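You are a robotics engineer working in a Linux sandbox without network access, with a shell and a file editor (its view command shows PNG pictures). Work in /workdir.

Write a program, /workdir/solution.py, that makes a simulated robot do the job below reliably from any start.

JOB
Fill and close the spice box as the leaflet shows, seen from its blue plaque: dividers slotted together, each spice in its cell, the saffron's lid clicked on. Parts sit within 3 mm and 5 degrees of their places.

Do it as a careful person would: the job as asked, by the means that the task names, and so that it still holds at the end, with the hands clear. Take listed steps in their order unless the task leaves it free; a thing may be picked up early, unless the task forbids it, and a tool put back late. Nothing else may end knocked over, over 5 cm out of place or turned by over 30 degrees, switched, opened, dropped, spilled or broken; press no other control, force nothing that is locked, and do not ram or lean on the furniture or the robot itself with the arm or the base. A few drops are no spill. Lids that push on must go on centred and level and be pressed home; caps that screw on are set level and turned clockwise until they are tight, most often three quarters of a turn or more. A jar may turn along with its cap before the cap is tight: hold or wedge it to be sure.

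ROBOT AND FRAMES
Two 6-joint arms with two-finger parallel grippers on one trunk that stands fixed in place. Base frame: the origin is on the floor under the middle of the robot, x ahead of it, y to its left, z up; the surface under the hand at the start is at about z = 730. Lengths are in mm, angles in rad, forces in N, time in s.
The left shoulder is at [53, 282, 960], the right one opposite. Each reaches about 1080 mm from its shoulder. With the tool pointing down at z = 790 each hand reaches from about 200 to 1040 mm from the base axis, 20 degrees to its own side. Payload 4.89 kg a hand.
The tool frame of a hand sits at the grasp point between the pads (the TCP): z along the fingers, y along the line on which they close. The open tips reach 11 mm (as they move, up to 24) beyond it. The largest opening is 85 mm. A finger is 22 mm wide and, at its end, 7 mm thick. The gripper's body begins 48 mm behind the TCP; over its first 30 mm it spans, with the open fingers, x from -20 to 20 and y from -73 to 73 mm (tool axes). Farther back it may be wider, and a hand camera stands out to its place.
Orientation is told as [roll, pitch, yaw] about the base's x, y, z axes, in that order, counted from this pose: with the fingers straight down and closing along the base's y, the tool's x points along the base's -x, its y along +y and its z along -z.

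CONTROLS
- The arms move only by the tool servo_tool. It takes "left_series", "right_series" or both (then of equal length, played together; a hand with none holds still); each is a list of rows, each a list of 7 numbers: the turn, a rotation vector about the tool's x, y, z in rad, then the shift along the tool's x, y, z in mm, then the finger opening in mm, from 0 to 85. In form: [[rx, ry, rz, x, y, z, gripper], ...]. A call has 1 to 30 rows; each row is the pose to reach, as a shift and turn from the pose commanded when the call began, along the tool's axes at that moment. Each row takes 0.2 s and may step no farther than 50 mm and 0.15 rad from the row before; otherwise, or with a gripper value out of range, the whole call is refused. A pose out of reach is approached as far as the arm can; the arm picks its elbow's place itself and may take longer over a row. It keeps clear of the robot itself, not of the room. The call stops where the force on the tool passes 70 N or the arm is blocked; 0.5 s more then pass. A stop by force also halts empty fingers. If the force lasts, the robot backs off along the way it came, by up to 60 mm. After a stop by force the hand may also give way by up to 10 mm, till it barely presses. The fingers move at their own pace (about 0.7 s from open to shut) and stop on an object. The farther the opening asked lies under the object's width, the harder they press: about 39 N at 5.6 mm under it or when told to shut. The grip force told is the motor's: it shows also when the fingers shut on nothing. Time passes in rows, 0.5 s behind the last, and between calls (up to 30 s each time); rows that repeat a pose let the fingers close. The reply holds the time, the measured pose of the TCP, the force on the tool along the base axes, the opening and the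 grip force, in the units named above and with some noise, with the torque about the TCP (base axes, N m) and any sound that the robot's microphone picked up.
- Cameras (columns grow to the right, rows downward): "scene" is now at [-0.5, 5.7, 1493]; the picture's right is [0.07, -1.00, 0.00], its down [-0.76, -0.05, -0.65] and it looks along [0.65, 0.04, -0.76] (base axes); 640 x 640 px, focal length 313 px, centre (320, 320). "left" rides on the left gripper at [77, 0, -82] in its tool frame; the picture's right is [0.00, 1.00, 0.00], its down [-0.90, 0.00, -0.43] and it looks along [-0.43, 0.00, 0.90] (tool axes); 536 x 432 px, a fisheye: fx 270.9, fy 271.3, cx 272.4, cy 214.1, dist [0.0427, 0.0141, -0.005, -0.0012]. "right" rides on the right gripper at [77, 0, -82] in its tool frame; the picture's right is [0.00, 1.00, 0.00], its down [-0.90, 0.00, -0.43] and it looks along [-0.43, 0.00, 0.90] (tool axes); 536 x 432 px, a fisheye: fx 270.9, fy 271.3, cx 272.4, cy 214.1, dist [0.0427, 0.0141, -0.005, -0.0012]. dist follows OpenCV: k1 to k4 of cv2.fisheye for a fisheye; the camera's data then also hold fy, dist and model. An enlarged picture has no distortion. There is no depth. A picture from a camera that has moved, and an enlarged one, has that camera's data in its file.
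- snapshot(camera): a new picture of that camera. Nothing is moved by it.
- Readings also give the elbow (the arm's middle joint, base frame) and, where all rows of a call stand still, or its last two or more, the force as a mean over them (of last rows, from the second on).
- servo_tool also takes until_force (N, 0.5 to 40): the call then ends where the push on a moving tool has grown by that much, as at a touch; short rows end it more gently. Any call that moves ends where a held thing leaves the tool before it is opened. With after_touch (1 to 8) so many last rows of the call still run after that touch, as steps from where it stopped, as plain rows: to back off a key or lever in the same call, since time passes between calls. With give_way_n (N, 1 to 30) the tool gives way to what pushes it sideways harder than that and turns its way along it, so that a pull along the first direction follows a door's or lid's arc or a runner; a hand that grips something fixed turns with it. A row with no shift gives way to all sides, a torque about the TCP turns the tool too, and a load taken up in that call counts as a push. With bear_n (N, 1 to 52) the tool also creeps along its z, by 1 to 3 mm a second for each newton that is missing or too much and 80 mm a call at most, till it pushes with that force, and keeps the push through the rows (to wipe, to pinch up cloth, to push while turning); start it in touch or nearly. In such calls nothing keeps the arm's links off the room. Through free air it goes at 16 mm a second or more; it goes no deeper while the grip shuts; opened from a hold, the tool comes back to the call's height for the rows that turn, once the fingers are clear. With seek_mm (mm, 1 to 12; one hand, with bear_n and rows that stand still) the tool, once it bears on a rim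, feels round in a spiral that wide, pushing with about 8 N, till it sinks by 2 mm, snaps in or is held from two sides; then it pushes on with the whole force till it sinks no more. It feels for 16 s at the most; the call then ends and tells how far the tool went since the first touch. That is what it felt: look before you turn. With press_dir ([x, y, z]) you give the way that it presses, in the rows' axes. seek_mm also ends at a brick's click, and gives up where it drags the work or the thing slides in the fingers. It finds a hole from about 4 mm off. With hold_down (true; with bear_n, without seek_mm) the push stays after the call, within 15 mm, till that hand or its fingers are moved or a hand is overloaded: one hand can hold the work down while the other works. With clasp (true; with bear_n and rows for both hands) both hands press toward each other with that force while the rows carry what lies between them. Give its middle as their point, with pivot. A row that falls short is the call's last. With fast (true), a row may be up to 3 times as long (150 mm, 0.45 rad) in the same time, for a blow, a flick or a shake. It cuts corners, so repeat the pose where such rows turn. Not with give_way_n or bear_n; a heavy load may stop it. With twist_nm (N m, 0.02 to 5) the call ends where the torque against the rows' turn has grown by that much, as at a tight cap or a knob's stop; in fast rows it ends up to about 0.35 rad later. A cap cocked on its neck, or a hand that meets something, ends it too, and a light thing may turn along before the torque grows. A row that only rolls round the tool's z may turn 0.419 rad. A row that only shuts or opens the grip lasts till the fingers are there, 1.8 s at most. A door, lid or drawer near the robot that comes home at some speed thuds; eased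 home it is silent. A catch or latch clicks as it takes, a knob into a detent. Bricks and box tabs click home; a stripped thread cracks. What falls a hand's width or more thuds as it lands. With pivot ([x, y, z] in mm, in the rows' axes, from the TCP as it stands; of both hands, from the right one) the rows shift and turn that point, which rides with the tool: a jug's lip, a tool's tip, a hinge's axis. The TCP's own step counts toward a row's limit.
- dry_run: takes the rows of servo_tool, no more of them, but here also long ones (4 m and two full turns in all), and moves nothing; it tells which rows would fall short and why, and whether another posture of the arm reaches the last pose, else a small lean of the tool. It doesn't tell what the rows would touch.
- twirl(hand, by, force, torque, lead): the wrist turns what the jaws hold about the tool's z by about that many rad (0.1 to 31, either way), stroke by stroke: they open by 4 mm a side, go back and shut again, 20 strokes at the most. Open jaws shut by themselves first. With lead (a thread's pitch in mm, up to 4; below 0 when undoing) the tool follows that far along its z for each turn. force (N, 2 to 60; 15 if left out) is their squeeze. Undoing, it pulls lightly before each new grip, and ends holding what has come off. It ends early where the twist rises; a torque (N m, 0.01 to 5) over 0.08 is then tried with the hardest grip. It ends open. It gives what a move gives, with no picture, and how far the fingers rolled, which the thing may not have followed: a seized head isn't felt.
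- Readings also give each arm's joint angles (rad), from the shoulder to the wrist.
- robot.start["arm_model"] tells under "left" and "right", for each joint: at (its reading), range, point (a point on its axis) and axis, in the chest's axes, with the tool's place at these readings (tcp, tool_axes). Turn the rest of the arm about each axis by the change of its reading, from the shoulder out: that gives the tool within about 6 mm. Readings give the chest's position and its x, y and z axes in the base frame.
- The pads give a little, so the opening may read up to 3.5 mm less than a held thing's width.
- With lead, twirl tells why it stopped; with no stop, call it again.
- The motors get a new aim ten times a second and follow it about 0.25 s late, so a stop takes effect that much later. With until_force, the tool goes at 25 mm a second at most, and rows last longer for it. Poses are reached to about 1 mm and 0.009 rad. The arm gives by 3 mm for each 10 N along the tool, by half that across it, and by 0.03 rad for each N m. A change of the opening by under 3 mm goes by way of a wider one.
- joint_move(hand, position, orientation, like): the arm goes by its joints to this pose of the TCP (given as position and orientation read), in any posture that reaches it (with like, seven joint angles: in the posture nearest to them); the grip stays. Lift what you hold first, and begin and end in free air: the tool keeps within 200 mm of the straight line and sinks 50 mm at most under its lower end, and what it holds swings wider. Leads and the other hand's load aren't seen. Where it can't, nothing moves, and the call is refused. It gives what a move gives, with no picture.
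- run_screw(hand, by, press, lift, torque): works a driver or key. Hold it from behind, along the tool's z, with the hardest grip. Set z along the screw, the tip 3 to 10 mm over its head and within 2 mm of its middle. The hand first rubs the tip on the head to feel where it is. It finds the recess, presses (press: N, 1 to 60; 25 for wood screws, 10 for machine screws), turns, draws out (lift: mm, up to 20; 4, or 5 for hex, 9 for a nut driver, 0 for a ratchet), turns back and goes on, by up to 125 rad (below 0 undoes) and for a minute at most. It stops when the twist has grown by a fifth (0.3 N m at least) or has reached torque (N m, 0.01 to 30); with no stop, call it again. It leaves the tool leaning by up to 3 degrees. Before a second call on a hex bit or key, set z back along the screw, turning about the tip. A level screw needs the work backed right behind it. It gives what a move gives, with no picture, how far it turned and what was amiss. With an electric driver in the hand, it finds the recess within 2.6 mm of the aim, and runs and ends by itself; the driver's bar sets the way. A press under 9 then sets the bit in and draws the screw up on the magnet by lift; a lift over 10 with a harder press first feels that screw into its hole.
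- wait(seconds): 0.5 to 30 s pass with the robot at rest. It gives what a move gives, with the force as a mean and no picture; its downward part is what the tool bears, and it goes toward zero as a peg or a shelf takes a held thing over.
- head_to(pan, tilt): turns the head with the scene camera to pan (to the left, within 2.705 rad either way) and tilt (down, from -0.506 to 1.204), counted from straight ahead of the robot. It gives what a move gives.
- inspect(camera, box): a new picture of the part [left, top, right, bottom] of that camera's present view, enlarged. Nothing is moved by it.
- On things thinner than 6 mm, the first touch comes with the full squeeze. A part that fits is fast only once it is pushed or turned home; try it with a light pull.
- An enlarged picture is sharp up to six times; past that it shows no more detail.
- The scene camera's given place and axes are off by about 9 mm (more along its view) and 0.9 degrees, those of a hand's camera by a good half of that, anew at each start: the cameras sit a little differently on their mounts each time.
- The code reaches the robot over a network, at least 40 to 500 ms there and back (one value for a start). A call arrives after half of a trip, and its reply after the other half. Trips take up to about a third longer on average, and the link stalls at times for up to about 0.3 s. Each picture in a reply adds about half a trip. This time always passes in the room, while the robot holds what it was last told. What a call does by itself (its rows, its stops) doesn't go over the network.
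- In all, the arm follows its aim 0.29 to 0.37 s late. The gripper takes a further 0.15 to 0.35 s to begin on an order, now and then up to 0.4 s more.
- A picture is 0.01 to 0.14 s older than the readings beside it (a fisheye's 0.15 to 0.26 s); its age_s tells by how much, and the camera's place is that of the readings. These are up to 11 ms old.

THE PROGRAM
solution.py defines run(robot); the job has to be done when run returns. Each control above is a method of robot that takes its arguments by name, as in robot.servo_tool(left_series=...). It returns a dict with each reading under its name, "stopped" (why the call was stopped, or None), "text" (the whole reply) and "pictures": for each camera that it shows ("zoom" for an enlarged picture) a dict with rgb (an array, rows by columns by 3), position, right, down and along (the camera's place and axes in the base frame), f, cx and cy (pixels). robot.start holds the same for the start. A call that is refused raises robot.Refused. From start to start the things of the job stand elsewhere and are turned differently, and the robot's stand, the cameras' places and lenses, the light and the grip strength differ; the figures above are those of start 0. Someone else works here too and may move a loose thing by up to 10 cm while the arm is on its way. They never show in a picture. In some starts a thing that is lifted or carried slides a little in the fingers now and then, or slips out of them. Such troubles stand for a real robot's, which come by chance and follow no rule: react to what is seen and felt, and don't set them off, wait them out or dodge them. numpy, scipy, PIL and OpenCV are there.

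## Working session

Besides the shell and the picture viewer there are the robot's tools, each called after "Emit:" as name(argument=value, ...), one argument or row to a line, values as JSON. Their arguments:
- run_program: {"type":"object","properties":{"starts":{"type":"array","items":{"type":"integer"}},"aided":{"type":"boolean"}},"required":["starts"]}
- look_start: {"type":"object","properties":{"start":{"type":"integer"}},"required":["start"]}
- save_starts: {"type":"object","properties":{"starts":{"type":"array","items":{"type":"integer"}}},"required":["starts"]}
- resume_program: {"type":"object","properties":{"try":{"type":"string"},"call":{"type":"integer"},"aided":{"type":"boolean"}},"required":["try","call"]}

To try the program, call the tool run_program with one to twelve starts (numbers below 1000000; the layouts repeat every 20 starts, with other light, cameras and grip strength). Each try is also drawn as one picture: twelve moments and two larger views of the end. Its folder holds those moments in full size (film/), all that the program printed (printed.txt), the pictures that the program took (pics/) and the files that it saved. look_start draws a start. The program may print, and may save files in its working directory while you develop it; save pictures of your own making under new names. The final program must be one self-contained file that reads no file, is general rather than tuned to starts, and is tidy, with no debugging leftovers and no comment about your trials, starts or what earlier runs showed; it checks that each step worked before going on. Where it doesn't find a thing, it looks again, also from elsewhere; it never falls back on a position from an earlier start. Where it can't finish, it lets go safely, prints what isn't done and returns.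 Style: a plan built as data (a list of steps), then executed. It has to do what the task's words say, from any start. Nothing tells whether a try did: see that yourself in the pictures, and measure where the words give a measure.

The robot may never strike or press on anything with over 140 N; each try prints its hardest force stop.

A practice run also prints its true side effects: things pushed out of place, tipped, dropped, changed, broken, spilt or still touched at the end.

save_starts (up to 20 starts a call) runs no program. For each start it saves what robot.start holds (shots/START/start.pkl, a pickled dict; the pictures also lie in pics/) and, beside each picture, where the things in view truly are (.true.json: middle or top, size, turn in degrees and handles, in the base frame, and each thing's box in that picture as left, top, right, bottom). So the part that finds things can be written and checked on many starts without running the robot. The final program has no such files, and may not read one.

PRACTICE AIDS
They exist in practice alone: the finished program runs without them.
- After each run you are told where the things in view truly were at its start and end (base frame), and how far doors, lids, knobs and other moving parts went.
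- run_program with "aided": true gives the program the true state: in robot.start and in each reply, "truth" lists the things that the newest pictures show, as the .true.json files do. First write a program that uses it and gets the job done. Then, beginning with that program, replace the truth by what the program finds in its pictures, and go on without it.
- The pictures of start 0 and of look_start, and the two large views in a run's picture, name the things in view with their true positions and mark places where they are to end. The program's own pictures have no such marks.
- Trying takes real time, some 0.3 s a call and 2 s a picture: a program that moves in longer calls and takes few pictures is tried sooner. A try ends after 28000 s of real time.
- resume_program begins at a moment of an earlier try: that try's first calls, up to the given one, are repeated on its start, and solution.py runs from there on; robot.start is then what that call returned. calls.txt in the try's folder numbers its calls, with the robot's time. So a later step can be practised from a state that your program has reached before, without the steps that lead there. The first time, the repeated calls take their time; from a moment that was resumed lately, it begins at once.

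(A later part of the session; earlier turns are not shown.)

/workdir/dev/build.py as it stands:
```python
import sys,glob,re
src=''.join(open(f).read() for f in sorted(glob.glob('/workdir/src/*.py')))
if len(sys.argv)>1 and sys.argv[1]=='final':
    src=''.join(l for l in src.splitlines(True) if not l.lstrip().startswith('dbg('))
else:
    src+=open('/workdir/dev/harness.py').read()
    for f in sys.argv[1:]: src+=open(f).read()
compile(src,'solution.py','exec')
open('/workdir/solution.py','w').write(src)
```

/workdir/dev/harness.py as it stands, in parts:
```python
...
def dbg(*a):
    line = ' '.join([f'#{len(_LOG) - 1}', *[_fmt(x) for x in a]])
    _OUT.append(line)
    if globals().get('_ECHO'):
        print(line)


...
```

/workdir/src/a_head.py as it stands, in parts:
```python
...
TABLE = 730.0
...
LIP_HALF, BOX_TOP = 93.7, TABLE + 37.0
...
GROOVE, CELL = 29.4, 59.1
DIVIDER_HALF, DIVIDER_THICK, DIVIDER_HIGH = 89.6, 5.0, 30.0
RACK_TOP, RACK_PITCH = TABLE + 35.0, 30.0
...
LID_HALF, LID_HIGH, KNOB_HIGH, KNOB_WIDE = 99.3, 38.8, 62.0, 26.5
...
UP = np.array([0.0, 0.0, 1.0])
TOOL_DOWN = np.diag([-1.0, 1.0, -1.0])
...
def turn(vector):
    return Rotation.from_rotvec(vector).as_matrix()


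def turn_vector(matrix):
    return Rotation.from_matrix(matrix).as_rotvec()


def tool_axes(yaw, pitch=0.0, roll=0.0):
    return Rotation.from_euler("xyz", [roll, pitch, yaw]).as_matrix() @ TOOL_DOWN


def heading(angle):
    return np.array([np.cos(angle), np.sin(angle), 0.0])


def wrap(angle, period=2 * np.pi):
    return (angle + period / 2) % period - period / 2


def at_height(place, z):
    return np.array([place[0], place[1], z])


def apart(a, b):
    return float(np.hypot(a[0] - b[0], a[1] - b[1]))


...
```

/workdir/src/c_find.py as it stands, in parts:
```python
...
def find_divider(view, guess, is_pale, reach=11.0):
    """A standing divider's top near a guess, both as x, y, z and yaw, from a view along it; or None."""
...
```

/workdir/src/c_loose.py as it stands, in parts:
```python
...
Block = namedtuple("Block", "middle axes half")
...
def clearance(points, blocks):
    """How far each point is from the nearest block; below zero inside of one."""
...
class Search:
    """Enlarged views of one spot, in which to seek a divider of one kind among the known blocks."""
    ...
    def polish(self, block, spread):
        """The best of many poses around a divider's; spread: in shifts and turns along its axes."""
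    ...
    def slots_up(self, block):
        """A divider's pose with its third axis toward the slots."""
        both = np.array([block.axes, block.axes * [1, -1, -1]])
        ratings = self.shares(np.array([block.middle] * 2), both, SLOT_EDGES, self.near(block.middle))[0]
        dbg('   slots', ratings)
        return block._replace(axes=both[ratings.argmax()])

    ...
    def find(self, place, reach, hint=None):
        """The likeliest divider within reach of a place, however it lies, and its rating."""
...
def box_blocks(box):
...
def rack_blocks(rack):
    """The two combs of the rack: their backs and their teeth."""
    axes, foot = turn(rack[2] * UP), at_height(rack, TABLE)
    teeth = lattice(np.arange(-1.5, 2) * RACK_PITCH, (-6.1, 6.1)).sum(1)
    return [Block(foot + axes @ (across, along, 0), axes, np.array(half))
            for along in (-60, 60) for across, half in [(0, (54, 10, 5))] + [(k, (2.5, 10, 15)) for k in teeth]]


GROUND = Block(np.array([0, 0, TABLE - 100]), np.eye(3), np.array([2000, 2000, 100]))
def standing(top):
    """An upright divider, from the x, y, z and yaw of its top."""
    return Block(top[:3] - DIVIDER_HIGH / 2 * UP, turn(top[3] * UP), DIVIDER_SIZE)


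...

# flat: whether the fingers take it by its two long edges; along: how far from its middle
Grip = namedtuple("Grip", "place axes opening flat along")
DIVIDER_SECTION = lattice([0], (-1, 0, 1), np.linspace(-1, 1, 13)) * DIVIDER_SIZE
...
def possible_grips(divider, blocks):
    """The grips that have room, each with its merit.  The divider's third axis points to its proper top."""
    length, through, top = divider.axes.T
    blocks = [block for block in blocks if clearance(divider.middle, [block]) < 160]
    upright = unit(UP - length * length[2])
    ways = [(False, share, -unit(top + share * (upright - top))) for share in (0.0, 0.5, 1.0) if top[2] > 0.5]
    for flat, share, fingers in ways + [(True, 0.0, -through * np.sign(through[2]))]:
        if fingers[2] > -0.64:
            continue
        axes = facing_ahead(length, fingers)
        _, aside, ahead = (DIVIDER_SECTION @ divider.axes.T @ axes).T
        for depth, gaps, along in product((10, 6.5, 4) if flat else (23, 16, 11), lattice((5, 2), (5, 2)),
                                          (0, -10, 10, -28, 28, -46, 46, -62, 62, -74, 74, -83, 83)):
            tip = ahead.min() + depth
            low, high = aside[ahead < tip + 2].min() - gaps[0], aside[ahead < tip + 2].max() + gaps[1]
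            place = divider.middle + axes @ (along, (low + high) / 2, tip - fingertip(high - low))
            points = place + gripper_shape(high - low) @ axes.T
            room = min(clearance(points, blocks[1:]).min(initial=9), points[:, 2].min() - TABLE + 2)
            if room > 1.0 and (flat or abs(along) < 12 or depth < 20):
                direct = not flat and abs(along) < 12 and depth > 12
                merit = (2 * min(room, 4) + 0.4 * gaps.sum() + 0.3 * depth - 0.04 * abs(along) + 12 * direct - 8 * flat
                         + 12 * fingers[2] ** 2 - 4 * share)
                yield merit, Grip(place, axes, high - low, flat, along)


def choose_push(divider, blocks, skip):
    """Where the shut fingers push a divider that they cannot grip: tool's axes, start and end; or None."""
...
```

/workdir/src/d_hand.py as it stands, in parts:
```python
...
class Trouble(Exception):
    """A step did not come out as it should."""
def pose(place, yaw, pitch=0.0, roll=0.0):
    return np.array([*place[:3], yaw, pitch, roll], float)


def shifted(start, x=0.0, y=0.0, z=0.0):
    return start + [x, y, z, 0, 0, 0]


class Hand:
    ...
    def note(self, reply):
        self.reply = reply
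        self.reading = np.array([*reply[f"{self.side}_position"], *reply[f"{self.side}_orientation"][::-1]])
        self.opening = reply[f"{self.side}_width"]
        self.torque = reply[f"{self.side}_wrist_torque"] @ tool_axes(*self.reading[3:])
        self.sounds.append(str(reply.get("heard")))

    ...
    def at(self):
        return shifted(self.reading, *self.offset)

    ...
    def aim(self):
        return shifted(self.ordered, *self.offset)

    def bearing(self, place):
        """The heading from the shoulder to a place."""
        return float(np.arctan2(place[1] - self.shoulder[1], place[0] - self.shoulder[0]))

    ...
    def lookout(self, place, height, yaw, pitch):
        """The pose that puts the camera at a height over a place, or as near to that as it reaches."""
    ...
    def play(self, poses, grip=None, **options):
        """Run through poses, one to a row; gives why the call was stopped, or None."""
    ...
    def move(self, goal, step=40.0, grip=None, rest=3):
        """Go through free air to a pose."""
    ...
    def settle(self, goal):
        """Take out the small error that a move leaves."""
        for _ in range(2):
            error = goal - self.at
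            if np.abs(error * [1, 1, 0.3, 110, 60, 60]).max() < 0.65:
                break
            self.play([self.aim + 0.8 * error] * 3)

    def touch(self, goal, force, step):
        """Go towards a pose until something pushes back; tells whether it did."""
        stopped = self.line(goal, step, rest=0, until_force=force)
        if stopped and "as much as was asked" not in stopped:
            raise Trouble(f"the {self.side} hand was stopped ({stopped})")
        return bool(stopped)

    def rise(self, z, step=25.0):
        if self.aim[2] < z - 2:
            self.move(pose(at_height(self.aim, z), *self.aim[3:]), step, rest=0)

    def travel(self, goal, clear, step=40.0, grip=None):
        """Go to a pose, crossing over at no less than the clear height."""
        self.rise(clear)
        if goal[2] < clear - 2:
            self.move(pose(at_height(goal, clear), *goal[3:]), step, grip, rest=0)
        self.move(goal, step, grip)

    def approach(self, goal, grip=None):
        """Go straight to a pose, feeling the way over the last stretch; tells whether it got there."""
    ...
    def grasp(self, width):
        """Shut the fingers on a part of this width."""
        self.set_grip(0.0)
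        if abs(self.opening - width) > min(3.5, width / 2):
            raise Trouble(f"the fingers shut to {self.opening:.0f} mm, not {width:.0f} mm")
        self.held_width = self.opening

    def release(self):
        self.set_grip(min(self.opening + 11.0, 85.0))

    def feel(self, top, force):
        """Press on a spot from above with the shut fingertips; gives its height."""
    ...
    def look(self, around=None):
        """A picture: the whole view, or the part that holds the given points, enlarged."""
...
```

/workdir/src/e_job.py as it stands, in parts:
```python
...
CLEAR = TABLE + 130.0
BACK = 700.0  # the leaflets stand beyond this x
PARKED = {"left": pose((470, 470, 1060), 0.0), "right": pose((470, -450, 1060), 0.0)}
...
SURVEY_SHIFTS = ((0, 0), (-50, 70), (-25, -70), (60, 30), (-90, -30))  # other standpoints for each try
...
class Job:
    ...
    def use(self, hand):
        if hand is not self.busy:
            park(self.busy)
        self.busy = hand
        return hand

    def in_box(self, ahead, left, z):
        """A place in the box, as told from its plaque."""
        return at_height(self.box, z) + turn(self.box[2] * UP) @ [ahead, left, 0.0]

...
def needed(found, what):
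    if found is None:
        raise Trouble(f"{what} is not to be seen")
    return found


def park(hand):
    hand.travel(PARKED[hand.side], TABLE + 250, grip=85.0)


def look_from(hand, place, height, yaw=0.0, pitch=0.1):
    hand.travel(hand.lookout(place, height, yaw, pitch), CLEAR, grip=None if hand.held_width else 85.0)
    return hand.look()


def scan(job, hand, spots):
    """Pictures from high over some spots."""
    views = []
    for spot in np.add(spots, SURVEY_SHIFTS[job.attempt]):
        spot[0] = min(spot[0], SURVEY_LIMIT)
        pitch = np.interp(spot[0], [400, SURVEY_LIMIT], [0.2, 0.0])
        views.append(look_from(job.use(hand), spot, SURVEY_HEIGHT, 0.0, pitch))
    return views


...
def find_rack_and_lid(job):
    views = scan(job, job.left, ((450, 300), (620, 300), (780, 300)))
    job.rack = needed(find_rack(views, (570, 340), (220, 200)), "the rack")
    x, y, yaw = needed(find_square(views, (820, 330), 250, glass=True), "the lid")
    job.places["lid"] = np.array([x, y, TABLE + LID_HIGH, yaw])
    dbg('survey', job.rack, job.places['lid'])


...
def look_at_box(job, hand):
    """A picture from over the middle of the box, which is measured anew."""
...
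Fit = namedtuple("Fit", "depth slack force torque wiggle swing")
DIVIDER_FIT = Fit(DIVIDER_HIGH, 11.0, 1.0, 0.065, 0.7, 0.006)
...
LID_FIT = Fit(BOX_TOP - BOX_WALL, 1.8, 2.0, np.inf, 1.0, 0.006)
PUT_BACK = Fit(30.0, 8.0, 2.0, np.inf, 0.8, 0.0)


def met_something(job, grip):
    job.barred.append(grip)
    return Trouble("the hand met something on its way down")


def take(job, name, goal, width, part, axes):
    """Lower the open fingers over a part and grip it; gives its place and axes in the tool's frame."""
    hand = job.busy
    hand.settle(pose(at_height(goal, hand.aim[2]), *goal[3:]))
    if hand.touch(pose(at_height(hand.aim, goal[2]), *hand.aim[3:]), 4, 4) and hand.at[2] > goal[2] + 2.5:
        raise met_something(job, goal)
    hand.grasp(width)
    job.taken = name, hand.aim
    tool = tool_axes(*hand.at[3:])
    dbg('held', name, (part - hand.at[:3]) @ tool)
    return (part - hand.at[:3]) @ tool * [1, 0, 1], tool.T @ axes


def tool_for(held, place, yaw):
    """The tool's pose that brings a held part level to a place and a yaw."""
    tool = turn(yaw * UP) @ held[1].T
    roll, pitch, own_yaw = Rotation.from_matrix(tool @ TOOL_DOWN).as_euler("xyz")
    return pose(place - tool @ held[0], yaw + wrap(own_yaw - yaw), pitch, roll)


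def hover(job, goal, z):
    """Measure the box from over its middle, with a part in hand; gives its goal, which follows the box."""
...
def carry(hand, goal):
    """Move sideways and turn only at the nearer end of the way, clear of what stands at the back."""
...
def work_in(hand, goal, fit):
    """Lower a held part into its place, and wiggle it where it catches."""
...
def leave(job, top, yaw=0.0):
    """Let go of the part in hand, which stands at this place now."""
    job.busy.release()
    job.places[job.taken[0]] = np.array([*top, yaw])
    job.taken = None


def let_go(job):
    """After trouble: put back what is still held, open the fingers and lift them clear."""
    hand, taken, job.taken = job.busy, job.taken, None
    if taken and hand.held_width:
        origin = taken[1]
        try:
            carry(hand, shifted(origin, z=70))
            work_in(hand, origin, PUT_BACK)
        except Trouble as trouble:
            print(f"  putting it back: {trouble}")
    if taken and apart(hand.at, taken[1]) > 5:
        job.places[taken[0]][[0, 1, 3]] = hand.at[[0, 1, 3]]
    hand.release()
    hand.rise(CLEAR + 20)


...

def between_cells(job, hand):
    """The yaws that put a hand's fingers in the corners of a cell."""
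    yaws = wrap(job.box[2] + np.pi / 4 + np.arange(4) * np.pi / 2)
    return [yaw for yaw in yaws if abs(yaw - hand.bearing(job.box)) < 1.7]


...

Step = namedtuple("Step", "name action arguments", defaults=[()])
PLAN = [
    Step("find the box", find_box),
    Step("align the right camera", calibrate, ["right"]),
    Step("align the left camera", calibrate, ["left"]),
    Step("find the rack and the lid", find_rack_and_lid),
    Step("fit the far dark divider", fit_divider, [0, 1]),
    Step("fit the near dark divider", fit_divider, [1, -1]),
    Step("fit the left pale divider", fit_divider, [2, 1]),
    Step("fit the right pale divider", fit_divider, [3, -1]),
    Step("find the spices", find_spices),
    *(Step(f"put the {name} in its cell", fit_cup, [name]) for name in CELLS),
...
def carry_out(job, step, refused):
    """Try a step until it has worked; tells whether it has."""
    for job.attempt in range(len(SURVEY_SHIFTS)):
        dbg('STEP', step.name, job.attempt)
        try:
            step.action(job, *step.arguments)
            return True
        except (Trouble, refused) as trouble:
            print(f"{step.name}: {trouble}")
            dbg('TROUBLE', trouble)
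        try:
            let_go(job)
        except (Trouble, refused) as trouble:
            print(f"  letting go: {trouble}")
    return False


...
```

```bash
cd /workdir && cp -r src dev/src_v1 && python3 - <<'EOF'
import re
p='src/d_hand.py';s=open(p).read()
s=s.replace('''def shifted(start,''','''def pose_of(place, axes):
    return pose(place, *Rotation.from_matrix(axes @ TOOL_DOWN).as_euler("xyz")[::-1])


def drawn_back(start, distance):
    """A pose that lies so far back along the fingers."""
    return shifted(start, *-distance * tool_axes(*start[3:])[:, 2])


def shifted(start,''')
open(p,'w').write(s)

p='src/e_job.py';s=open(p).read()
s=s.replace('''def look_from(hand, place, height, yaw=0.0, pitch=0.1):
    hand.travel(hand.lookout(place, height, yaw, pitch), CLEAR, grip=None if hand.held_width else 85.0)
    return hand.look()
''','''def look_from(hand, place, height, yaw=0.0, pitch=0.1, around=None):
    hand.travel(hand.lookout(place, height, yaw, pitch), CLEAR, grip=None if hand.held_width else 85.0)
    return hand.look(around)
''')
s=s.replace("SURVEY_SHIFTS[job.attempt]","SURVEY_SHIFTS[job.attempt % len(SURVEY_SHIFTS)]")
s=s.replace("for job.attempt in range(len(SURVEY_SHIFTS)):","for job.attempt in range(ATTEMPTS):")
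s=s.replace('''Step = namedtuple(''','''ATTEMPTS = 7
Step = namedtuple(''')
s=s.replace('''    hand.grasp(width)
    job.taken = name, hand.aim
    tool = tool_axes(*hand.at[3:])
    dbg('held', name, (part - hand.at[:3]) @ tool)
    return (part - hand.at[:3]) @ tool * [1, 0, 1], tool.T @ axes
''','''    return hold(job, hand, name, width, part, axes)


def hold(job, hand, name, width, part, axes):
    """Shut the fingers on a part; gives its place and axes in the tool's frame."""
    hand.grasp(width)
    job.busy, job.taken = hand, (name, hand.aim)
    tool = tool_axes(*hand.at[3:])
    dbg('held', name, (part - hand.at[:3]) @ tool)
    return (part - hand.at[:3]) @ tool * [1, 0, 1], tool.T @ axes
''')
s=s.replace('''    """Lower the open fingers over a part and grip it; gives its place and axes in the tool's frame."""''','''    """Lower the open fingers over a part and grip it; gives how it is held."""''')
s=s.replace('''    roll, pitch, own_yaw = Rotation.from_matrix(tool @ TOOL_DOWN).as_euler("xyz")
    return pose(place - tool @ held[0], yaw + wrap(own_yaw - yaw), pitch, roll)
''','''    goal = pose_of(place - tool @ held[0], tool)
    goal[3] = yaw + wrap(goal[3] - yaw)
    return goal
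''')
a=s.index('def let_go(job):');b=s.index('def between_cells')
new='''def withdraw(hand):
    """Open a hand that is not parked, draw it back along its fingers and park it."""
    if apart(hand.at, PARKED[hand.side]) > 20:
        hand.release()
        hand.move(drawn_back(hand.aim, 70), 10, rest=0)
        park(hand)


def let_go(job):
    """After trouble: put back what is still held, open the fingers and lift them clear."""
    hand, taken, job.taken = job.busy, job.taken, None
    withdraw(job.left if hand is job.right else job.right)
    if taken and hand.held_width:
        origin = taken[1]
        try:
            carry(hand, shifted(origin, z=70))
            work_in(hand, origin, PUT_BACK)
        except Trouble as trouble:
            print(f"  putting it back: {trouble}")
    if taken and apart(hand.at, taken[1]) > 5:
        way = hand.at - taken[1]
        share = max(1 - SLIP_LAG / apart(hand.at, taken[1]), 0.0)
        job.places[taken[0]][[0, 1, 3]] += share * way[[0, 1, 3]]
    hand.release()
    hand.rise(CLEAR + 20)


# ---------------------------------------------------------------- the dividers

DIVIDERS = ("far dark divider", "near dark divider", "left pale divider", "right pale divider")  # as in the rack
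STANDPOINTS = ((-70, -130, 0.0), (10, -65, 0.2), (-100, 0, 0.0), (10, 65, 0.2), (-70, 130, 0.0))  # along, across, pitch
MEETING = pose((500.0, 0.0, TABLE + 190), 0.35, 0.0, np.pi / 4)  # the right hand's, as it takes a divider over


def in_rack(job, slot):
    """The x, y, z and yaw of a divider's top in its slot of the rack."""
    top = at_height(job.rack, RACK_TOP) + (slot - 1.5) * RACK_PITCH * heading(job.rack[2])
    return np.array([*top, wrap(job.rack[2] + np.pi / 2, np.pi)])


def in_grooves(job, slot):
    """The same for its place in the box: the dark ones run along the plaque's side, the pale ones across."""
    ahead, left, yaw = ((GROOVE, 0, np.pi / 2), (-GROOVE, 0, np.pi / 2), (0, GROOVE, 0), (0, -GROOVE, 0))[slot]
    return np.array([*job.in_box(ahead, left, BOX_TOP), wrap(job.box[2] + yaw, np.pi)])


def pick_from_rack(job, slot):
    """Measure, grip and lift a divider that stands in the rack; gives how it is held."""
    hand, top = job.use(job.left), in_rack(job, slot)
    for height in (TABLE + 150, TABLE + 130):
        hand.travel(pose(at_height(top, height), top[3]), CLEAR, grip=40.0)
        view = hand.look(top[:3] + np.outer([-125, 125], heading(top[3])))
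        top = needed(find_divider(view, top, slot > 1), f"the {DIVIDERS[slot]}")
    job.rack[2] += wrap(top[3] - in_rack(job, slot)[3], np.pi)
    job.rack[:2] += (top - in_rack(job, slot))[:2]
    job.places[DIVIDERS[slot]], grip = top, pose(top[:3] + UP, top[3])
    hand.move(shifted(grip, z=33), grip=18.0)
    held = take(job, DIVIDERS[slot], grip, DIVIDER_THICK, top[:3], turn(top[3] * UP))
    hand.rise(TABLE + 105, 15)
    return held


def search_around(job, slot, spot, reach, hint=None):
    """Look at a spot (x, y, z, yaw) from all sides; gives a rating, the divider and what else is around."""
    hand, views = job.use(job.left), []
    middle, yaw = at_height(spot, TABLE + 25), wrap(spot[3], np.pi)
    ring = middle + np.array([(reach + 70) * heading(k * np.pi / 6) for k in range(12)])
    for along, across, pitch in STANDPOINTS:
        eye = middle + turn(yaw * UP) @ (along, across, 0)
        eye[0] = min(eye[0], max(middle[0] + 70, BACK))
        views.append(look_from(hand, eye, TABLE + 220 + 15 * (job.attempt % 3), yaw, pitch, ring))
    lid = job.places["lid"]
    blocks = [GROUND, *box_blocks(job.box), *rack_blocks(job.rack),
              Block(at_height(lid, TABLE), turn(lid[3] * UP), np.array([LID_HALF, LID_HALF, LID_HIGH])),
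              *(standing(in_grooves(job, other)) for other in range(slot))]
    for other in range(slot + 1, len(DIVIDERS)):
        block = standing(in_rack(job, other))
        rating, seen = Search(views, [GROUND], other > 1).polish(block, (2, 1.5, 0.3, 0.1, 0.003, 0.01))
        blocks.append(seen if rating > 0.3 else block)
    search = Search(views, blocks, slot > 1)
    rating, divider = search.find(middle, reach, hint)
    dbg('search', spot, rating, divider and divider.middle)
    if divider is not None:
        divider = search.slots_up(divider)
        divider = divider._replace(axes=divider.axes * ([1, -1, -1] if slot > 1 else 1))
    return rating, divider, blocks


def spot_of(divider):
    return np.array([*divider.middle, np.arctan2(divider.axes[1, 0], divider.axes[0, 0])])


def seek_divider(job, slot):
    """Find a divider wherever it is and however it lies; gives it and what else is around."""
    rack, box = in_rack(job, slot), in_grooves(job, slot)
    last, finds = job.places.get(DIVIDERS[slot], rack), []
    for spot in (last, rack, box, (rack + box) / 2, 1.4 * rack - 0.4 * box, 1.4 * box - 0.4 * rack):
        rating, divider, blocks = search_around(job, slot, spot, 100)
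        if rating > 0.35 and (rating < SURE or apart(divider.middle, spot) > 25):
            rating, divider, blocks = search_around(job, slot, spot_of(divider), 50, divider)
        finds.append((rating, divider, blocks))
        if rating > SURE:
            break
    rating, divider, blocks = max(finds, key=lambda find: find[0])
    job.places[DIVIDERS[slot]] = spot_of(needed(divider if rating > 0.45 else None, f"the {DIVIDERS[slot]}"))
    return divider, blocks


def slide_onto(job, hand, goal, opening):
    """Bring the open fingers along their own direction to a grip."""
    hand.travel(drawn_back(goal, 110), CLEAR, grip=opening)
    hand.move(drawn_back(goal, 35), 15)
    hand.settle(drawn_back(goal, 35))
    if hand.touch(drawn_back(hand.aim, -36), 2, 2):
        short = np.linalg.norm(hand.at[:3] - goal[:3])
        hand.move(drawn_back(hand.aim, 35 if short > 5 else 1.2), 10)
        if short > 5:
            raise met_something(job, goal)


def nudge(job, divider, blocks, skip):
    """Push a divider that cannot be gripped to where it can."""
    hand, push = job.busy, choose_push(divider, blocks, skip)
    if push is None:
        raise Trouble("there is no room to grip it")
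    start, end = (pose_of(place, push[0]) for place in push[1:])
    slide_onto(job, hand, drawn_back(start, 1), 0.0)
    hand.touch(end, 3, 2)
    hand.rise(CLEAR)


def hand_over(job, name, held, along):
    """The left hand holds a divider by its edges, so far from its middle; the right takes it by its top."""
    left, right = job.left, job.right
    axes = tool_axes(*MEETING[3:]) @ TOOL_DOWN
    ways = [(way, pose_of(MEETING, axes * [way, way, 1] @ held[1].T)) for way in (1, -1)]
    way, goal = max(ways, key=lambda pair: -tool_axes(*pair[1][3:])[2, 2])
    goal[3] = wrap(goal[3] + np.pi / 2) - np.pi / 2
    left.rise(MEETING[2])
    left.move(goal, 25)
    left.settle(goal)
    tool = tool_axes(*left.at[3:])
    top, offset = left.at[:3] + tool @ held[0], along - np.copysign(max(66, abs(along)), along)
    grip = pose(top + offset * tool[:, 0] + 4 * axes[:, 2], *MEETING[3:])
    dbg('hand over', goal, top, grip)
    slide_onto(job, right, grip, 26.0)
    held = hold(job, right, name, DIVIDER_THICK, top, axes)
    job.places[name][:] = [*top, MEETING[3]]
    withdraw(left)
    return held


def stand_up(job, held):
    """Stand a divider across a corner of the box, from where it can be taken by its middle."""
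    hand, toward = job.busy, job.right.bearing(job.box) + np.pi
    corner = toward + wrap(job.box[2] + np.pi / 4 - toward, np.pi / 2)
    top, yaw = at_height(job.box, BOX_TOP + DIVIDER_HIGH) + 60 * heading(corner), wrap(corner + np.pi / 2, np.pi)
    goal = tool_for(held, top, yaw)
    hand.move(pose(hand.aim, hand.aim[3], *goal[4:]), 25)
    carry(hand, shifted(goal, z=60))
    hand.move(shifted(goal, z=15), 15)
    hand.settle(shifted(goal, z=15))
    if not hand.touch(shifted(hand.aim, z=-25), 1.5, 1):
        raise Trouble("it finds no rest on the box")
    leave(job, top, yaw)
    hand.rise(CLEAR)


def pick_fallen(job, slot):
    """Take up a divider from wherever it is, upright and by its middle.

    Gives how it is held, or None if it is in its grooves already.
    """
    name = DIVIDERS[slot]
    for again in range(5):
        hand = job.use(job.left)
        look_at_box(job, hand)
        divider, blocks = seek_divider(job, slot)
        top = divider.middle + DIVIDER_HIGH / 2 * divider.axes[:, 2]
        ends = top + np.outer([-DIVIDER_HALF, DIVIDER_HALF], divider.axes[:, 0])
        if divider.axes[2, 2] > 0.98 and clearance(ends, [standing(in_grooves(job, slot))]).max() < 1.6:
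            return None
        grips = [(merit - 8 * sum(apart(other, grip.place) < 8 for other in job.barred), grip)
                 for merit, grip in possible_grips(divider, blocks)]
        if not grips:
            nudge(job, divider, blocks, again + job.attempt - 1)
            continue
        grip = max(grips, key=lambda pair: pair[0])[1]
        goal = pose_of(grip.place, grip.axes)
        dbg('regrip', name, divider.middle, divider.axes[:, 2], goal, grip.opening, grip.flat, grip.along, grip.direct)
        slide_onto(job, hand, goal, grip.opening)
        job.barred.append(goal)
        if grip.flat:
            held = hold(job, hand, name, DIVIDER_HIGH, divider.middle, divider.axes)
        else:
            held = hold(job, hand, name, DIVIDER_THICK, top, grip.axes @ TOOL_DOWN)
        hand.move(drawn_back(hand.aim, 30), 8, rest=0)
        hand.rise(hand.aim[2] + 60, 15)
        if grip.direct:
            return held
        stand_up(job, hand_over(job, name, held, grip.along) if grip.flat else held)
    raise Trouble("it cannot be taken by its middle")


def fit_divider(job, slot):
    name = DIVIDERS[slot]
    if job.attempt and DIVIDERS[0] not in job.places:
        find_rack_and_lid(job)
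    held = pick_fallen(job, slot) if job.attempt and DIVIDERS[0] in job.places else pick_from_rack(job, slot)
    if held is not None:
        yaw = in_grooves(job, slot)[3] - job.box[2]
        goal = hover(job, lambda: tool_for(held, in_grooves(job, slot)[:3], job.box[2] + yaw), TABLE + 105)
        work_in(job.left, goal, DIVIDER_FIT)
        leave(job, in_grooves(job, slot)[:3], job.box[2] + yaw)
    else:
        job.left.travel(pose(at_height(job.box, CLEAR), in_grooves(job, slot)[3]), CLEAR, grip=20.0)
    height = job.left.feel(in_grooves(job, slot)[:3], 7)
    dbg('CHECK divider', height - BOX_TOP)
    if abs(height - BOX_TOP) > 2.5:
        raise Trouble(f"its top is {height - BOX_TOP:.0f} mm over the box's")


# ---------------------------------------------------------------- the cups and the lids

'''
s=s[:a]+new+s[b:]
s=s.replace('''    Step("fit the far dark divider", fit_divider, [0, 1]),
    Step("fit the near dark divider", fit_divider, [1, -1]),
    Step("fit the left pale divider", fit_divider, [2, 1]),
    Step("fit the right pale divider", fit_divider, [3, -1]),
''','''    *(Step(f"fit the {name}", fit_divider, [slot]) for slot, name in enumerate(DIVIDERS)),
''')
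s=s.replace('''PUT_BACK = Fit(30.0, 8.0, 2.0, np.inf, 0.8, 0.0)
''','''PUT_BACK = Fit(30.0, 8.0, 2.0, np.inf, 0.8, 0.0)
SLIP_LAG = 70.0  # how far the hand travels on before the loss of a part shows
''')
s=s.replace('''MEETING = pose(''','''SURE = 0.58  # a rating that leaves no doubt about a find
MEETING = pose(''')
open(p,'w').write(s)

p='src/c_loose.py';s=open(p).read()
s=s.replace('''# flat: whether the fingers take it by its two long edges; along: how far from its middle
Grip = namedtuple("Grip", "place axes opening flat along")''','''# flat: the fingers take it by its two long edges; along: how far from its middle; direct: fit to go into the box
Grip = namedtuple("Grip", "place axes opening flat along direct")''')
s=s.replace("Grip(place, axes, high - low, flat, along)","Grip(place, axes, high - low, flat, along, direct)")
open(p,'w').write(s)
EOF
python3 dev/build.py && echo ok
```

```text
ok
```

```bash
cd /workdir && python3 - <<'EOF'
p='src/e_job.py';s=open(p).read()
def rep(a,b):
    global s
    assert s.count(a)==1,a
    s=s.replace(a,b)
rep('''    top, offset = left.at[:3] + tool @ held[0], along - np.copysign(max(66, abs(along)), along)
    grip = pose(top + offset * tool[:, 0] + 4 * axes[:, 2], *MEETING[3:])
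''','''    top = left.at[:3] + tool @ held[0] + DIVIDER_HIGH / 2 * axes[:, 2]
    offset = along - np.copysign(max(66, abs(along)), along)
    grip = pose(top + offset * tool[:, 0] + 4 * axes[:, 2], *MEETING[3:])
''')
rep('''    if job.attempt and DIVIDERS[0] not in job.places:
        find_rack_and_lid(job)
    held = pick_fallen(job, slot) if job.attempt and DIVIDERS[0] in job.places else pick_from_rack(job, slot)
''','''    rack_lost = job.attempt == 1 and DIVIDERS[0] not in job.places
    if rack_lost:
        find_rack_and_lid(job)
    held = pick_from_rack(job, slot) if job.attempt == 0 or rack_lost else pick_fallen(job, slot)
''')
rep('''def fit_divider(job, slot):
    name = DIVIDERS[slot]
''','''def fit_divider(job, slot):
''')
rep('''    else:
        job.left.travel(pose(at_height(job.box, CLEAR), in_grooves(job, slot)[3]), CLEAR, grip=20.0)
''','')
rep('''    hand.move(drawn_back(goal, 35), 15)
    hand.settle(drawn_back(goal, 35))
    if hand.touch(drawn_back(hand.aim, -36), 2, 2):
        short = np.linalg.norm(hand.at[:3] - goal[:3])
        hand.move(drawn_back(hand.aim, 35 if short > 5 else 1.2), 10)
        if short > 5:
            raise met_something(job, goal)
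''','''    if not hand.approach(drawn_back(goal, 35)):
        raise met_something(job, goal)
    hand.settle(drawn_back(goal, 35))
    if hand.touch(drawn_back(hand.aim, -36), 2, 2):
        if (goal - hand.at)[:3] @ tool_axes(*goal[3:])[:, 2] > 3:
            raise met_something(job, goal)
        hand.play([drawn_back(hand.aim, 1.2)] * 2)
''')
rep('''    if not hand.touch(shifted(hand.aim, z=-25), 1.5, 1):
        raise Trouble("it finds no rest on the box")
''','''    hand.touch(shifted(hand.aim, z=-55), 1.5, 1)
''')
rep('''            work_in(hand, origin, PUT_BACK)
''','''            work_in(hand, origin, PUT_BACK)
            hand.touch(pose(at_height(hand.aim, TABLE), *hand.aim[3:]), 2, 2)
''')
rep('''    hand.release()
    hand.rise(CLEAR + 20)
''','''    hand.release()
    hand.move(drawn_back(hand.aim, 30), 10, rest=0)
    hand.rise(CLEAR + 20)
''')
rep('''    for job.attempt in range(ATTEMPTS):''','''    job.barred = []
    for job.attempt in range(ATTEMPTS):''')
open(p,'w').write(s)
EOF
cat > dev/x_drop2.py <<'EOF'


# ---- experiment: lose each divider once on its way
_hover = hover


def hover(job, goal, z):
    hand = job.busy
    if job.attempt or 'divider' not in job.taken[0]:
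        return _hover(job, goal, z)
    rng = np.random.default_rng(int(abs(job.box[0] * 1000)) % 100000)
    share = [rng.uniform(0.0, 0.15), rng.uniform(0.2, 0.6), rng.uniform(0.6, 0.9), rng.uniform(0.85, 1.05)][int(rng.integers(0, 4))]
    goal = pose(at_height(job.box, z), *goal()[3:])
    start = hand.aim
    n = int(max(np.linalg.norm(goal[:3] - start[:3]) / 25, abs(goal[3] - start[3]) / 0.13)) + 2
    path = [start + s * (goal - start) for s in np.linspace(0, 1, n)[1:]][:27]
    path += [path[-1]] * 3
    axes = tool_axes(*start[3:])
    k = int(share * n) - 2
    path = path[:max(k, 0) + 6]
    rows = [[*turn_vector(axes.T @ tool_axes(*p[3:])), *(p[:3] - start[:3]) @ axes, 0.0 if i < k else 12.0] for i, p in enumerate(path)]
    hand.held_width = 0.0
    hand.note(hand.robot.servo_tool(left_series=np.array(rows).tolist()))
    hand.ordered, hand.grip = hand.reading.copy(), 12.0
    dbg('DROP', job.taken[0], share)
    raise Trouble('lost')


PLAN[:] = PLAN[:8]
EOF
grep -c "met something" runs/01[56]_*/dbg.txt | grep -v ":0"; python3 dev/build.py dev/x_drop2.py
```

```text
runs/015_start39/dbg.txt:4
runs/016_start49/dbg.txt:2
```

Emit:
run_program(
  starts=[21,22,23,24],
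  aided=true,
)

```text
start 21: the program ran to its end; ended at 1213 s after 472 calls; force stops 0; side effects: none; picture: runs/018_start21/film.png
truly, at the start (base frame, mm): spice box middle [658.0, 77.0, 748.0], turned -86.0 degrees; dark divider middle [601.0, 347.0, 750.0], turned -110.0 degrees; dark divider middle [629.0, 337.0, 750.0], turned -110.0 degrees; pale divider middle [657.0, 327.0, 750.0], turned -110.0 degrees; pale divider middle [686.0, 316.0, 750.0], turned -110.0 degrees; turmeric cup middle [490.0, -159.0, 753.0], turned 152.0 degrees; chilli cup middle [813.0, -126.0, 753.0], turned 100.0 degrees; cumin cup middle [728.0, -263.0, 753.0], turned -58.0 degrees; cardamom cup middle [630.0, -217.0, 753.0], turned 111.0 degrees; saffron cup middle [626.0, -93.0, 753.0], turned 96.0 degrees; salt cup middle [478.0, -68.0, 753.0], turned 153.0 degrees; nigella cup middle [497.0, 122.0, 753.0], turned -89.0 degrees; rose petal cup middle [421.0, -246.0, 753.0], turned -179.0 degrees; sumac cup middle [716.0, -134.0, 753.0], turned -180.0 degrees; spice box lid middle [864.0, 354.0, 761.0], turned -10.0 degrees; saffron cup lid middle [825.0, 69.0, 736.0], turned -67.0 degrees
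truly, at the end (base frame, mm): spice box middle [657.0, 76.0, 748.0], turned -86.0 degrees; dark divider middle [687.0, 79.0, 752.0], turned -86.0 degrees; dark divider middle [628.0, 74.0, 752.0], turned -86.0 degrees; pale divider middle [656.0, 105.0, 752.0], turned 4.0 degrees; pale divider middle [661.0, 47.0, 752.0], turned -176.0 degrees; turmeric cup middle [490.0, -159.0, 753.0], turned 152.0 degrees; chilli cup middle [813.0, -126.0, 753.0], turned 100.0 degrees; cumin cup middle [728.0, -263.0, 753.0], turned -58.0 degrees; cardamom cup middle [630.0, -217.0, 753.0], turned 111.0 degrees; saffron cup middle [626.0, -93.0, 753.0], turned 96.0 degrees; salt cup middle [478.0, -68.0, 753.0], turned 153.0 degrees; nigella cup middle [497.0, 122.0, 753.0], turned -89.0 degrees; rose petal cup middle [421.0, -246.0, 753.0], turned -179.0 degrees; sumac cup middle [716.0, -134.0, 753.0], turned -180.0 degrees; spice box lid middle [864.0, 354.0, 761.0], turned -10.0 degrees; saffron cup lid middle [825.0, 69.0, 736.0], turned -67.0 degrees
fit the far dark divider: lost
fit the near dark divider: lost
fit the left pale divider: lost
fit the right pale divider: lost
The box is filled and closed.

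start 22: the program ran to its end; ended at 857 s after 325 calls; force stops 0; side effects: none; picture: runs/018_start22/film.png
truly, at the start (base frame, mm): spice box middle [509.0, 26.0, 748.0], turned -119.0 degrees; dark divider middle [571.0, 335.0, 750.0], turned -106.0 degrees; dark divider middle [600.0, 327.0, 750.0], turned -106.0 degrees; pale divider middle [629.0, 318.0, 750.0], turned -106.0 degrees; pale divider middle [658.0, 310.0, 750.0], turned -106.0 degrees; turmeric cup middle [817.0, -175.0, 753.0], turned 34.0 degrees; chilli cup middle [777.0, -44.0, 753.0], turned 138.0 degrees; cumin cup middle [706.0, 68.0, 753.0], turned -34.0 degrees; cardamom cup middle [726.0, -129.0, 753.0], turned -1.0 degrees; saffron cup middle [786.0, 42.0, 753.0], turned 78.0 degrees; salt cup middle [629.0, -226.0, 753.0], turned -24.0 degrees; nigella cup middle [728.0, -199.0, 753.0], turned -13.0 degrees; rose petal cup middle [713.0, 169.0, 753.0], turned -144.0 degrees; sumac cup middle [441.0, -300.0, 753.0], turned -105.0 degrees; spice box lid middle [887.0, 358.0, 761.0], turned -81.0 degrees; saffron cup lid middle [835.0, 132.0, 736.0], turned -89.0 degrees
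truly, at the end (base frame, mm): spice box middle [511.0, 26.0, 748.0], turned -119.0 degrees; dark divider middle [537.0, 11.0, 752.0], turned -119.0 degrees; dark divider middle [485.0, 40.0, 752.0], turned -119.0 degrees; pale divider middle [526.0, 52.0, 752.0], turned 151.0 degrees; pale divider middle [496.0, 0.0, 752.0], turned 151.0 degrees; turmeric cup middle [817.0, -175.0, 753.0], turned 34.0 degrees; chilli cup middle [777.0, -44.0, 753.0], turned 138.0 degrees; cumin cup middle [706.0, 68.0, 753.0], turned -34.0 degrees; cardamom cup middle [726.0, -129.0, 753.0], turned -1.0 degrees; saffron cup middle [786.0, 42.0, 753.0], turned 78.0 degrees; salt cup middle [629.0, -226.0, 753.0], turned -24.0 degrees; nigella cup middle [728.0, -199.0, 753.0], turned -13.0 degrees; rose petal cup middle [713.0, 169.0, 753.0], turned -144.0 degrees; sumac cup middle [441.0, -300.0, 753.0], turned -105.0 degrees; spice box lid middle [887.0, 358.0, 761.0], turned -81.0 degrees; saffron cup lid middle [835.0, 132.0, 736.0], turned -89.0 degrees
fit the far dark divider: the part slipped out of the fingers
fit the far dark divider: the part slipped out of the fingers
fit the near dark divider: lost
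fit the left pale divider: lost
fit the right pale divider: lost
The box is filled and closed.

start 23: the program ran to its end; ended at 3438 s after 997 calls; force stops 0; side effects: none; picture: runs/018_start23/film.png
truly, at the start (base frame, mm): spice box middle [574.0, -26.0, 748.0], turned -92.0 degrees; dark divider middle [442.0, 245.0, 750.0], turned -111.0 degrees; dark divider middle [470.0, 234.0, 750.0], turned -111.0 degrees; pale divider middle [498.0, 223.0, 750.0], turned -111.0 degrees; pale divider middle [526.0, 212.0, 750.0], turned -111.0 degrees; turmeric cup middle [407.0, -352.0, 753.0], turned 80.0 degrees; chilli cup middle [409.0, -140.0, 753.0], turned -13.0 degrees; cumin cup middle [689.0, -278.0, 753.0], turned 0.0 degrees; cardamom cup middle [405.0, -43.0, 753.0], turned 132.0 degrees; saffron cup middle [507.0, -397.0, 753.0], turned -72.0 degrees; salt cup middle [590.0, -216.0, 753.0], turned 71.0 degrees; nigella cup middle [511.0, -309.0, 753.0], turned -97.0 degrees; rose petal cup middle [706.0, -170.0, 753.0], turned -177.0 degrees; sumac cup middle [322.0, -149.0, 753.0], turned 160.0 degrees; spice box lid middle [728.0, 217.0, 761.0], turned -169.0 degrees; saffron cup lid middle [725.0, 30.0, 736.0], turned 80.0 degrees
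truly, at the end (base frame, mm): spice box middle [574.0, -27.0, 748.0], turned -92.0 degrees; dark divider middle [605.0, -28.0, 752.0], turned -92.0 degrees; dark divider middle [477.0, 197.0, 748.0], turned -112.0 degrees; pale divider middle [494.0, 207.0, 750.0], turned -112.0 degrees; pale divider middle [521.0, 197.0, 750.0], turned -112.0 degrees; turmeric cup middle [407.0, -352.0, 753.0], turned 80.0 degrees; chilli cup middle [409.0, -140.0, 753.0], turned -13.0 degrees; cumin cup middle [689.0, -278.0, 753.0], turned 0.0 degrees; cardamom cup middle [405.0, -43.0, 753.0], turned 132.0 degrees; saffron cup middle [507.0, -397.0, 753.0], turned -72.0 degrees; salt cup middle [590.0, -216.0, 753.0], turned 71.0 degrees; nigella cup middle [511.0, -309.0, 753.0], turned -97.0 degrees; rose petal cup middle [706.0, -170.0, 753.0], turned -177.0 degrees; sumac cup middle [322.0, -149.0, 753.0], turned 160.0 degrees; spice box lid middle [728.0, 217.0, 761.0], turned -169.0 degrees; saffron cup lid middle [725.0, 30.0, 736.0], turned 80.0 degrees
fit the far dark divider: lost
fit the near dark divider: lost
fit the near dark divider: the hand met something on its way down
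fit the near dark divider: the hand met something on its way down
fit the near dark divider: the hand met something on its way down
fit the near dark divider: the hand met something on its way down
fit the near dark divider: the hand met something on its way down
fit the near dark divider: the hand met something on its way down
Not done: fit the near dark divider; fit the left pale divider; fit the right pale divider

start 24: the program ran to its end; ended at 752 s after 277 calls; force stops 0; side effects: none; picture: runs/018_start24/film.png
truly, at the start (base frame, mm): spice box middle [574.0, 117.0, 748.0], turned -91.0 degrees; dark divider middle [444.0, 338.0, 750.0], turned -59.0 degrees; dark divider middle [470.0, 354.0, 750.0], turned -59.0 degrees; pale divider middle [496.0, 369.0, 750.0], turned -59.0 degrees; pale divider middle [521.0, 384.0, 750.0], turned -59.0 degrees; turmeric cup middle [612.0, -132.0, 753.0], turned -12.0 degrees; chilli cup middle [524.0, -45.0, 753.0], turned -28.0 degrees; cumin cup middle [337.0, -174.0, 753.0], turned -179.0 degrees; cardamom cup middle [270.0, 44.0, 753.0], turned -76.0 degrees; saffron cup middle [724.0, -224.0, 753.0], turned 84.0 degrees; salt cup middle [640.0, -46.0, 753.0], turned -94.0 degrees; nigella cup middle [513.0, -152.0, 753.0], turned -109.0 degrees; rose petal cup middle [422.0, 76.0, 753.0], turned 60.0 degrees; sumac cup middle [529.0, -256.0, 753.0], turned -43.0 degrees; spice box lid middle [821.0, 360.0, 761.0], turned 98.0 degrees; saffron cup lid middle [728.0, 48.0, 736.0], turned 95.0 degrees
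truly, at the end (base frame, mm): spice box middle [572.0, 117.0, 748.0], turned -91.0 degrees; dark divider middle [603.0, 116.0, 752.0], turned 89.0 degrees; dark divider middle [543.0, 118.0, 752.0], turned 89.0 degrees; pale divider middle [573.0, 146.0, 752.0], turned -1.0 degrees; pale divider middle [572.0, 87.0, 752.0], turned -1.0 degrees; turmeric cup middle [612.0, -132.0, 753.0], turned -12.0 degrees; chilli cup middle [524.0, -45.0, 753.0], turned -28.0 degrees; cumin cup middle [337.0, -174.0, 753.0], turned -179.0 degrees; cardamom cup middle [270.0, 44.0, 753.0], turned -76.0 degrees; saffron cup middle [724.0, -224.0, 753.0], turned 84.0 degrees; salt cup middle [640.0, -46.0, 753.0], turned -94.0 degrees; nigella cup middle [513.0, -152.0, 753.0], turned -109.0 degrees; rose petal cup middle [422.0, 76.0, 753.0], turned 60.0 degrees; sumac cup middle [529.0, -256.0, 753.0], turned -43.0 degrees; spice box lid middle [821.0, 360.0, 761.0], turned 98.0 degrees; saffron cup lid middle [728.0, 48.0, 736.0], turned 95.0 degrees
fit the far dark divider: lost
fit the near dark divider: lost
fit the left pale divider: lost
fit the right pale divider: lost
The box is filled and closed.
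```

```bash
cd /workdir && for s in 21 22 24; do echo == $s; grep -E "DROP|search|regrip|hand over|TROUBLE|CHECK|CRASH|CPU" runs/018_start$s/dbg.txt | cut -c1-200; done
```

```text
== 21
#51 DROP far dark divider 0.15
#51 TROUBLE lost
#66 search [606.16 324.34 765.40 1.003] 0.87 [572.58 322.34 741.36]
#76 search [572.58 322.34 741.36 1.222] 0.82 [572.44 322.61 741.46]
#94 search [572.44 322.61 741.46 1.223] 0.90 [552.42 329.72 733.25]
#94 regrip far dark divider [552.42 329.72 733.25] [-0.940 0.340 -0.0079] [552.31 329.88 753.86 1.223 0.0056 -0.0079] 40.00 True 0 False
#106 hand over [500.00 0.0000 920.00 -2.789 0.0020 0.790] [509.11 -24.32 916.70] [448.26 -50.08 919.46 0.350 0.0000 0.785]
#138 search [619.31 30.44 797.00 -0.712] 0.71 [621.06 30.06 783.50]
#138 regrip far dark divider [621.06 30.06 783.50] [-0.0025 -0.0016 1.000] [621.02 30.04 799.46 -0.715 -0.0009 0.0028] 15.00 False 0 True
#163 CHECK divider 0.47
#173 DROP near dark divider 0.60
#173 TROUBLE lost
#188 search [644.86 194.14 765.34 -0.257] 0.84 [645.70 216.98 733.21]
#188 regrip near dark divider [645.70 216.98 733.21] [0.122 0.992 -0.0273] [600.20 223.15 754.02 -0.122 0.0043 -0.0273] 40.00 True 46 False
#200 hand over [500.00 0.0000 920.00 -2.791 -0.0069 0.780] [465.95 -40.30 914.84] [448.14 -49.82 917.77 0.350 0.0000 0.785]
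#233 search [620.02 30.82 797.00 -0.716] 0.73 [622.51 31.24 783.64]
#233 regrip near dark divider [622.51 31.24 783.64] [-0.0055 -0.0061 1.000] [622.42 31.15 799.60 -0.719 -0.0001 0.0082] 15.00 False 0 True
#257 CHECK divider 0.77
#268 DROP left pale divider 0.06
#268 TROUBLE lost
#283 search [656.30 246.21 765.73 0.860] 0.78 [647.92 322.88 748.90]
#293 search [647.92 322.88 748.90 1.166] 0.81 [647.69 322.91 748.75]
#293 regrip left pale divider [647.69 322.91 748.75] [-0.919 0.394 0.0154] [647.90 322.82 763.37 1.166 -0.0001 0.0154] 40.00 True 0 False
#305 hand over [500.00 0.0000 920.00 -2.785 0.0011 0.781] [506.09 -18.02 921.59] [445.24 -43.78 924.29 0.350 0.0000 0.785]
#339 search [619.51 30.42 797.00 -0.714] 0.85 [621.27 30.54 783.60]
#339 regrip left pale divider [621.27 30.54 783.60] [-0.0003 0.0019 1.000] [621.27 30.57 799.56 -0.722 -0.0015 -0.0012] 15.00 False 0 True
#366 CHECK divider 0.43
#377 DROP right pale divider 0.64
#377 TROUBLE lost
#392 search [667.53 145.36 765.38 0.389] 0.82 [655.24 225.72 733.60]
#402 search [655.24 225.72 733.60 0.240] 0.80 [655.22 225.67 733.24]
#402 regrip right pale divider [655.22 225.67 733.24] [0.237 -0.972 0.0004] [645.47 223.30 753.85 0.239 -0.0018 -0.0004] 40.00 True 10 False
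#414 hand over [500.00 0.0000 920.00 0.349 -0.0015 -0.787] [518.23 -20.95 915.69] [571.88 -4.61 918.69 0.350 0.0000 0.785]
#447 search [619.02 29.70 797.00 -0.712] 0.91 [619.53 30.53 783.30]
#447 regrip right pale divider [619.53 30.53 783.30] [0.0004 0.0035 1.000] [619.53 30.59 799.26 -0.714 -0.0020 -0.0029] 15.00 False 0 True
#470 CHECK divider 0.70
CPU 271
== 22
#51 TROUBLE the part slipped out of the fingers
#66 search [571.47 335.80 765.91 1.291] 0.76 [572.15 336.68 750.87]
#66 regrip far dark divider [572.15 336.68 750.87] [-0.0049 0.0028 1.000] [572.08 336.73 766.83 1.289 0.0014 -0.0055] 15.00 False 0 True
#74 TROUBLE the part slipped out of the fingers
#88 search [572.15 336.68 750.87 1.289] 0.75 [571.50 337.17 751.12]
#88 regrip far dark divider [571.50 337.17 751.12] [0.0010 0.0038 1.000] [574.26 346.85 767.04 1.292 0.0039 -0.0001] 15.00 False -10 True
#111 CHECK divider -0.19
#122 DROP near dark divider 0.91
#122 TROUBLE lost
#137 search [530.10 91.98 765.83 1.117] 0.77 [514.84 55.41 771.17]
#147 search [514.84 55.41 771.17 1.105] 0.69 [515.44 56.46 771.51]
#147 regrip near dark divider [515.44 56.46 771.51] [-0.100 -0.179 0.979] [513.84 53.60 787.13 1.108 -0.207 -0.0096] 15.00 False 0 True
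#169 CHECK divider 0.21
#180 DROP left pale divider 0.08
#180 TROUBLE lost
#195 search [604.68 259.23 765.80 0.922] 0.77 [626.19 266.13 748.77]
#195 regrip left pale divider [626.19 266.13 748.77] [0.965 -0.257 -0.0539] [610.95 205.99 763.22 1.310 -0.0024 0.0539] 40.00 True 62 False
#206 hand over [500.00 0.0000 920.00 0.347 -0.0027 -0.783] [565.13 2.212 921.45] [569.86 0.923 924.29 0.350 0.0000 0.785]
#238 search [452.68 9.31 797.00 -1.292] 0.83 [452.86 8.28 783.70]
#238 regrip left pale divider [452.86 8.28 783.70] [-0.0018 -0.0008 1.000] [452.83 8.27 799.66 -1.298 0.0003 0.0019] 15.00 False 0 True
#262 CHECK divider 0.14
#274 DROP right pale divider 0.52
#274 TROUBLE lost
#289 search [577.62 150.12 765.74 0.276] 0.73 [595.36 182.86 746.20]
#299 search [595.36 182.86 746.20 0.504] 0.79 [595.39 183.13 746.26]
#299 regrip right pale divider [595.39 183.13 746.26] [0.0013 -0.0030 1.000] [595.41 183.08 762.22 0.504 -0.0003 0.0032] 15.00 False 0 True
#323 CHECK divider 0.14
CPU 178
== 24
#51 DROP far dark divider 0.35
#51 TROUBLE lost
#66 search [479.65 276.66 765.89 -0.314] 0.82 [480.36 260.03 740.49]
#66 regrip far dark divider [480.36 260.03 740.49] [0.219 0.767 0.603] [436.44 273.36 758.50 -0.273 0.0063 0.0000] 34.96 False 46 False
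#93 search [529.47 76.36 797.00 -0.809] 0.66 [529.67 77.19 783.62]
#93 regrip far dark divider [529.67 77.19 783.62] [0.0006 0.0089 1.000] [529.68 77.34 799.58 -0.806 -0.0060 -0.0065] 15.00 False 0 True
#117 CHECK divider 1.24
#128 DROP near dark divider 0.50
#128 TROUBLE lost
#143 search [512.53 253.15 765.49 0.0758] 0.74 [516.89 242.94 745.55]
#143 regrip near dark divider [516.89 242.94 745.55] [0.0045 -0.0049 1.000] [516.96 242.86 761.51 0.197 0.0034 0.0057] 15.00 False 0 True
#166 CHECK divider 0.86
#176 DROP left pale divider 0.85
#176 TROUBLE lost
#191 search [551.28 185.11 765.59 -0.291] 0.84 [556.99 170.54 783.31]
#191 regrip left pale divider [556.99 170.54 783.31] [0.0001 0.0029 1.000] [556.99 170.58 799.27 -0.217 -0.0005 -0.0028] 15.00 False 0 True
#216 CHECK divider 1.07
#226 DROP right pale divider 0.04
#226 TROUBLE lost
#241 search [536.32 307.08 765.60 -0.733] 0.80 [514.15 379.68 757.31]
#251 search [514.15 379.68 757.31 2.204] 0.81 [514.41 379.29 757.28]
#251 regrip right pale divider [514.41 379.29 757.28] [-0.0419 0.0728 0.996] [513.74 380.45 773.18 -0.937 -0.0836 -0.0094] 15.00 False 0 True
#275 CHECK divider 0.97
CPU 136
```

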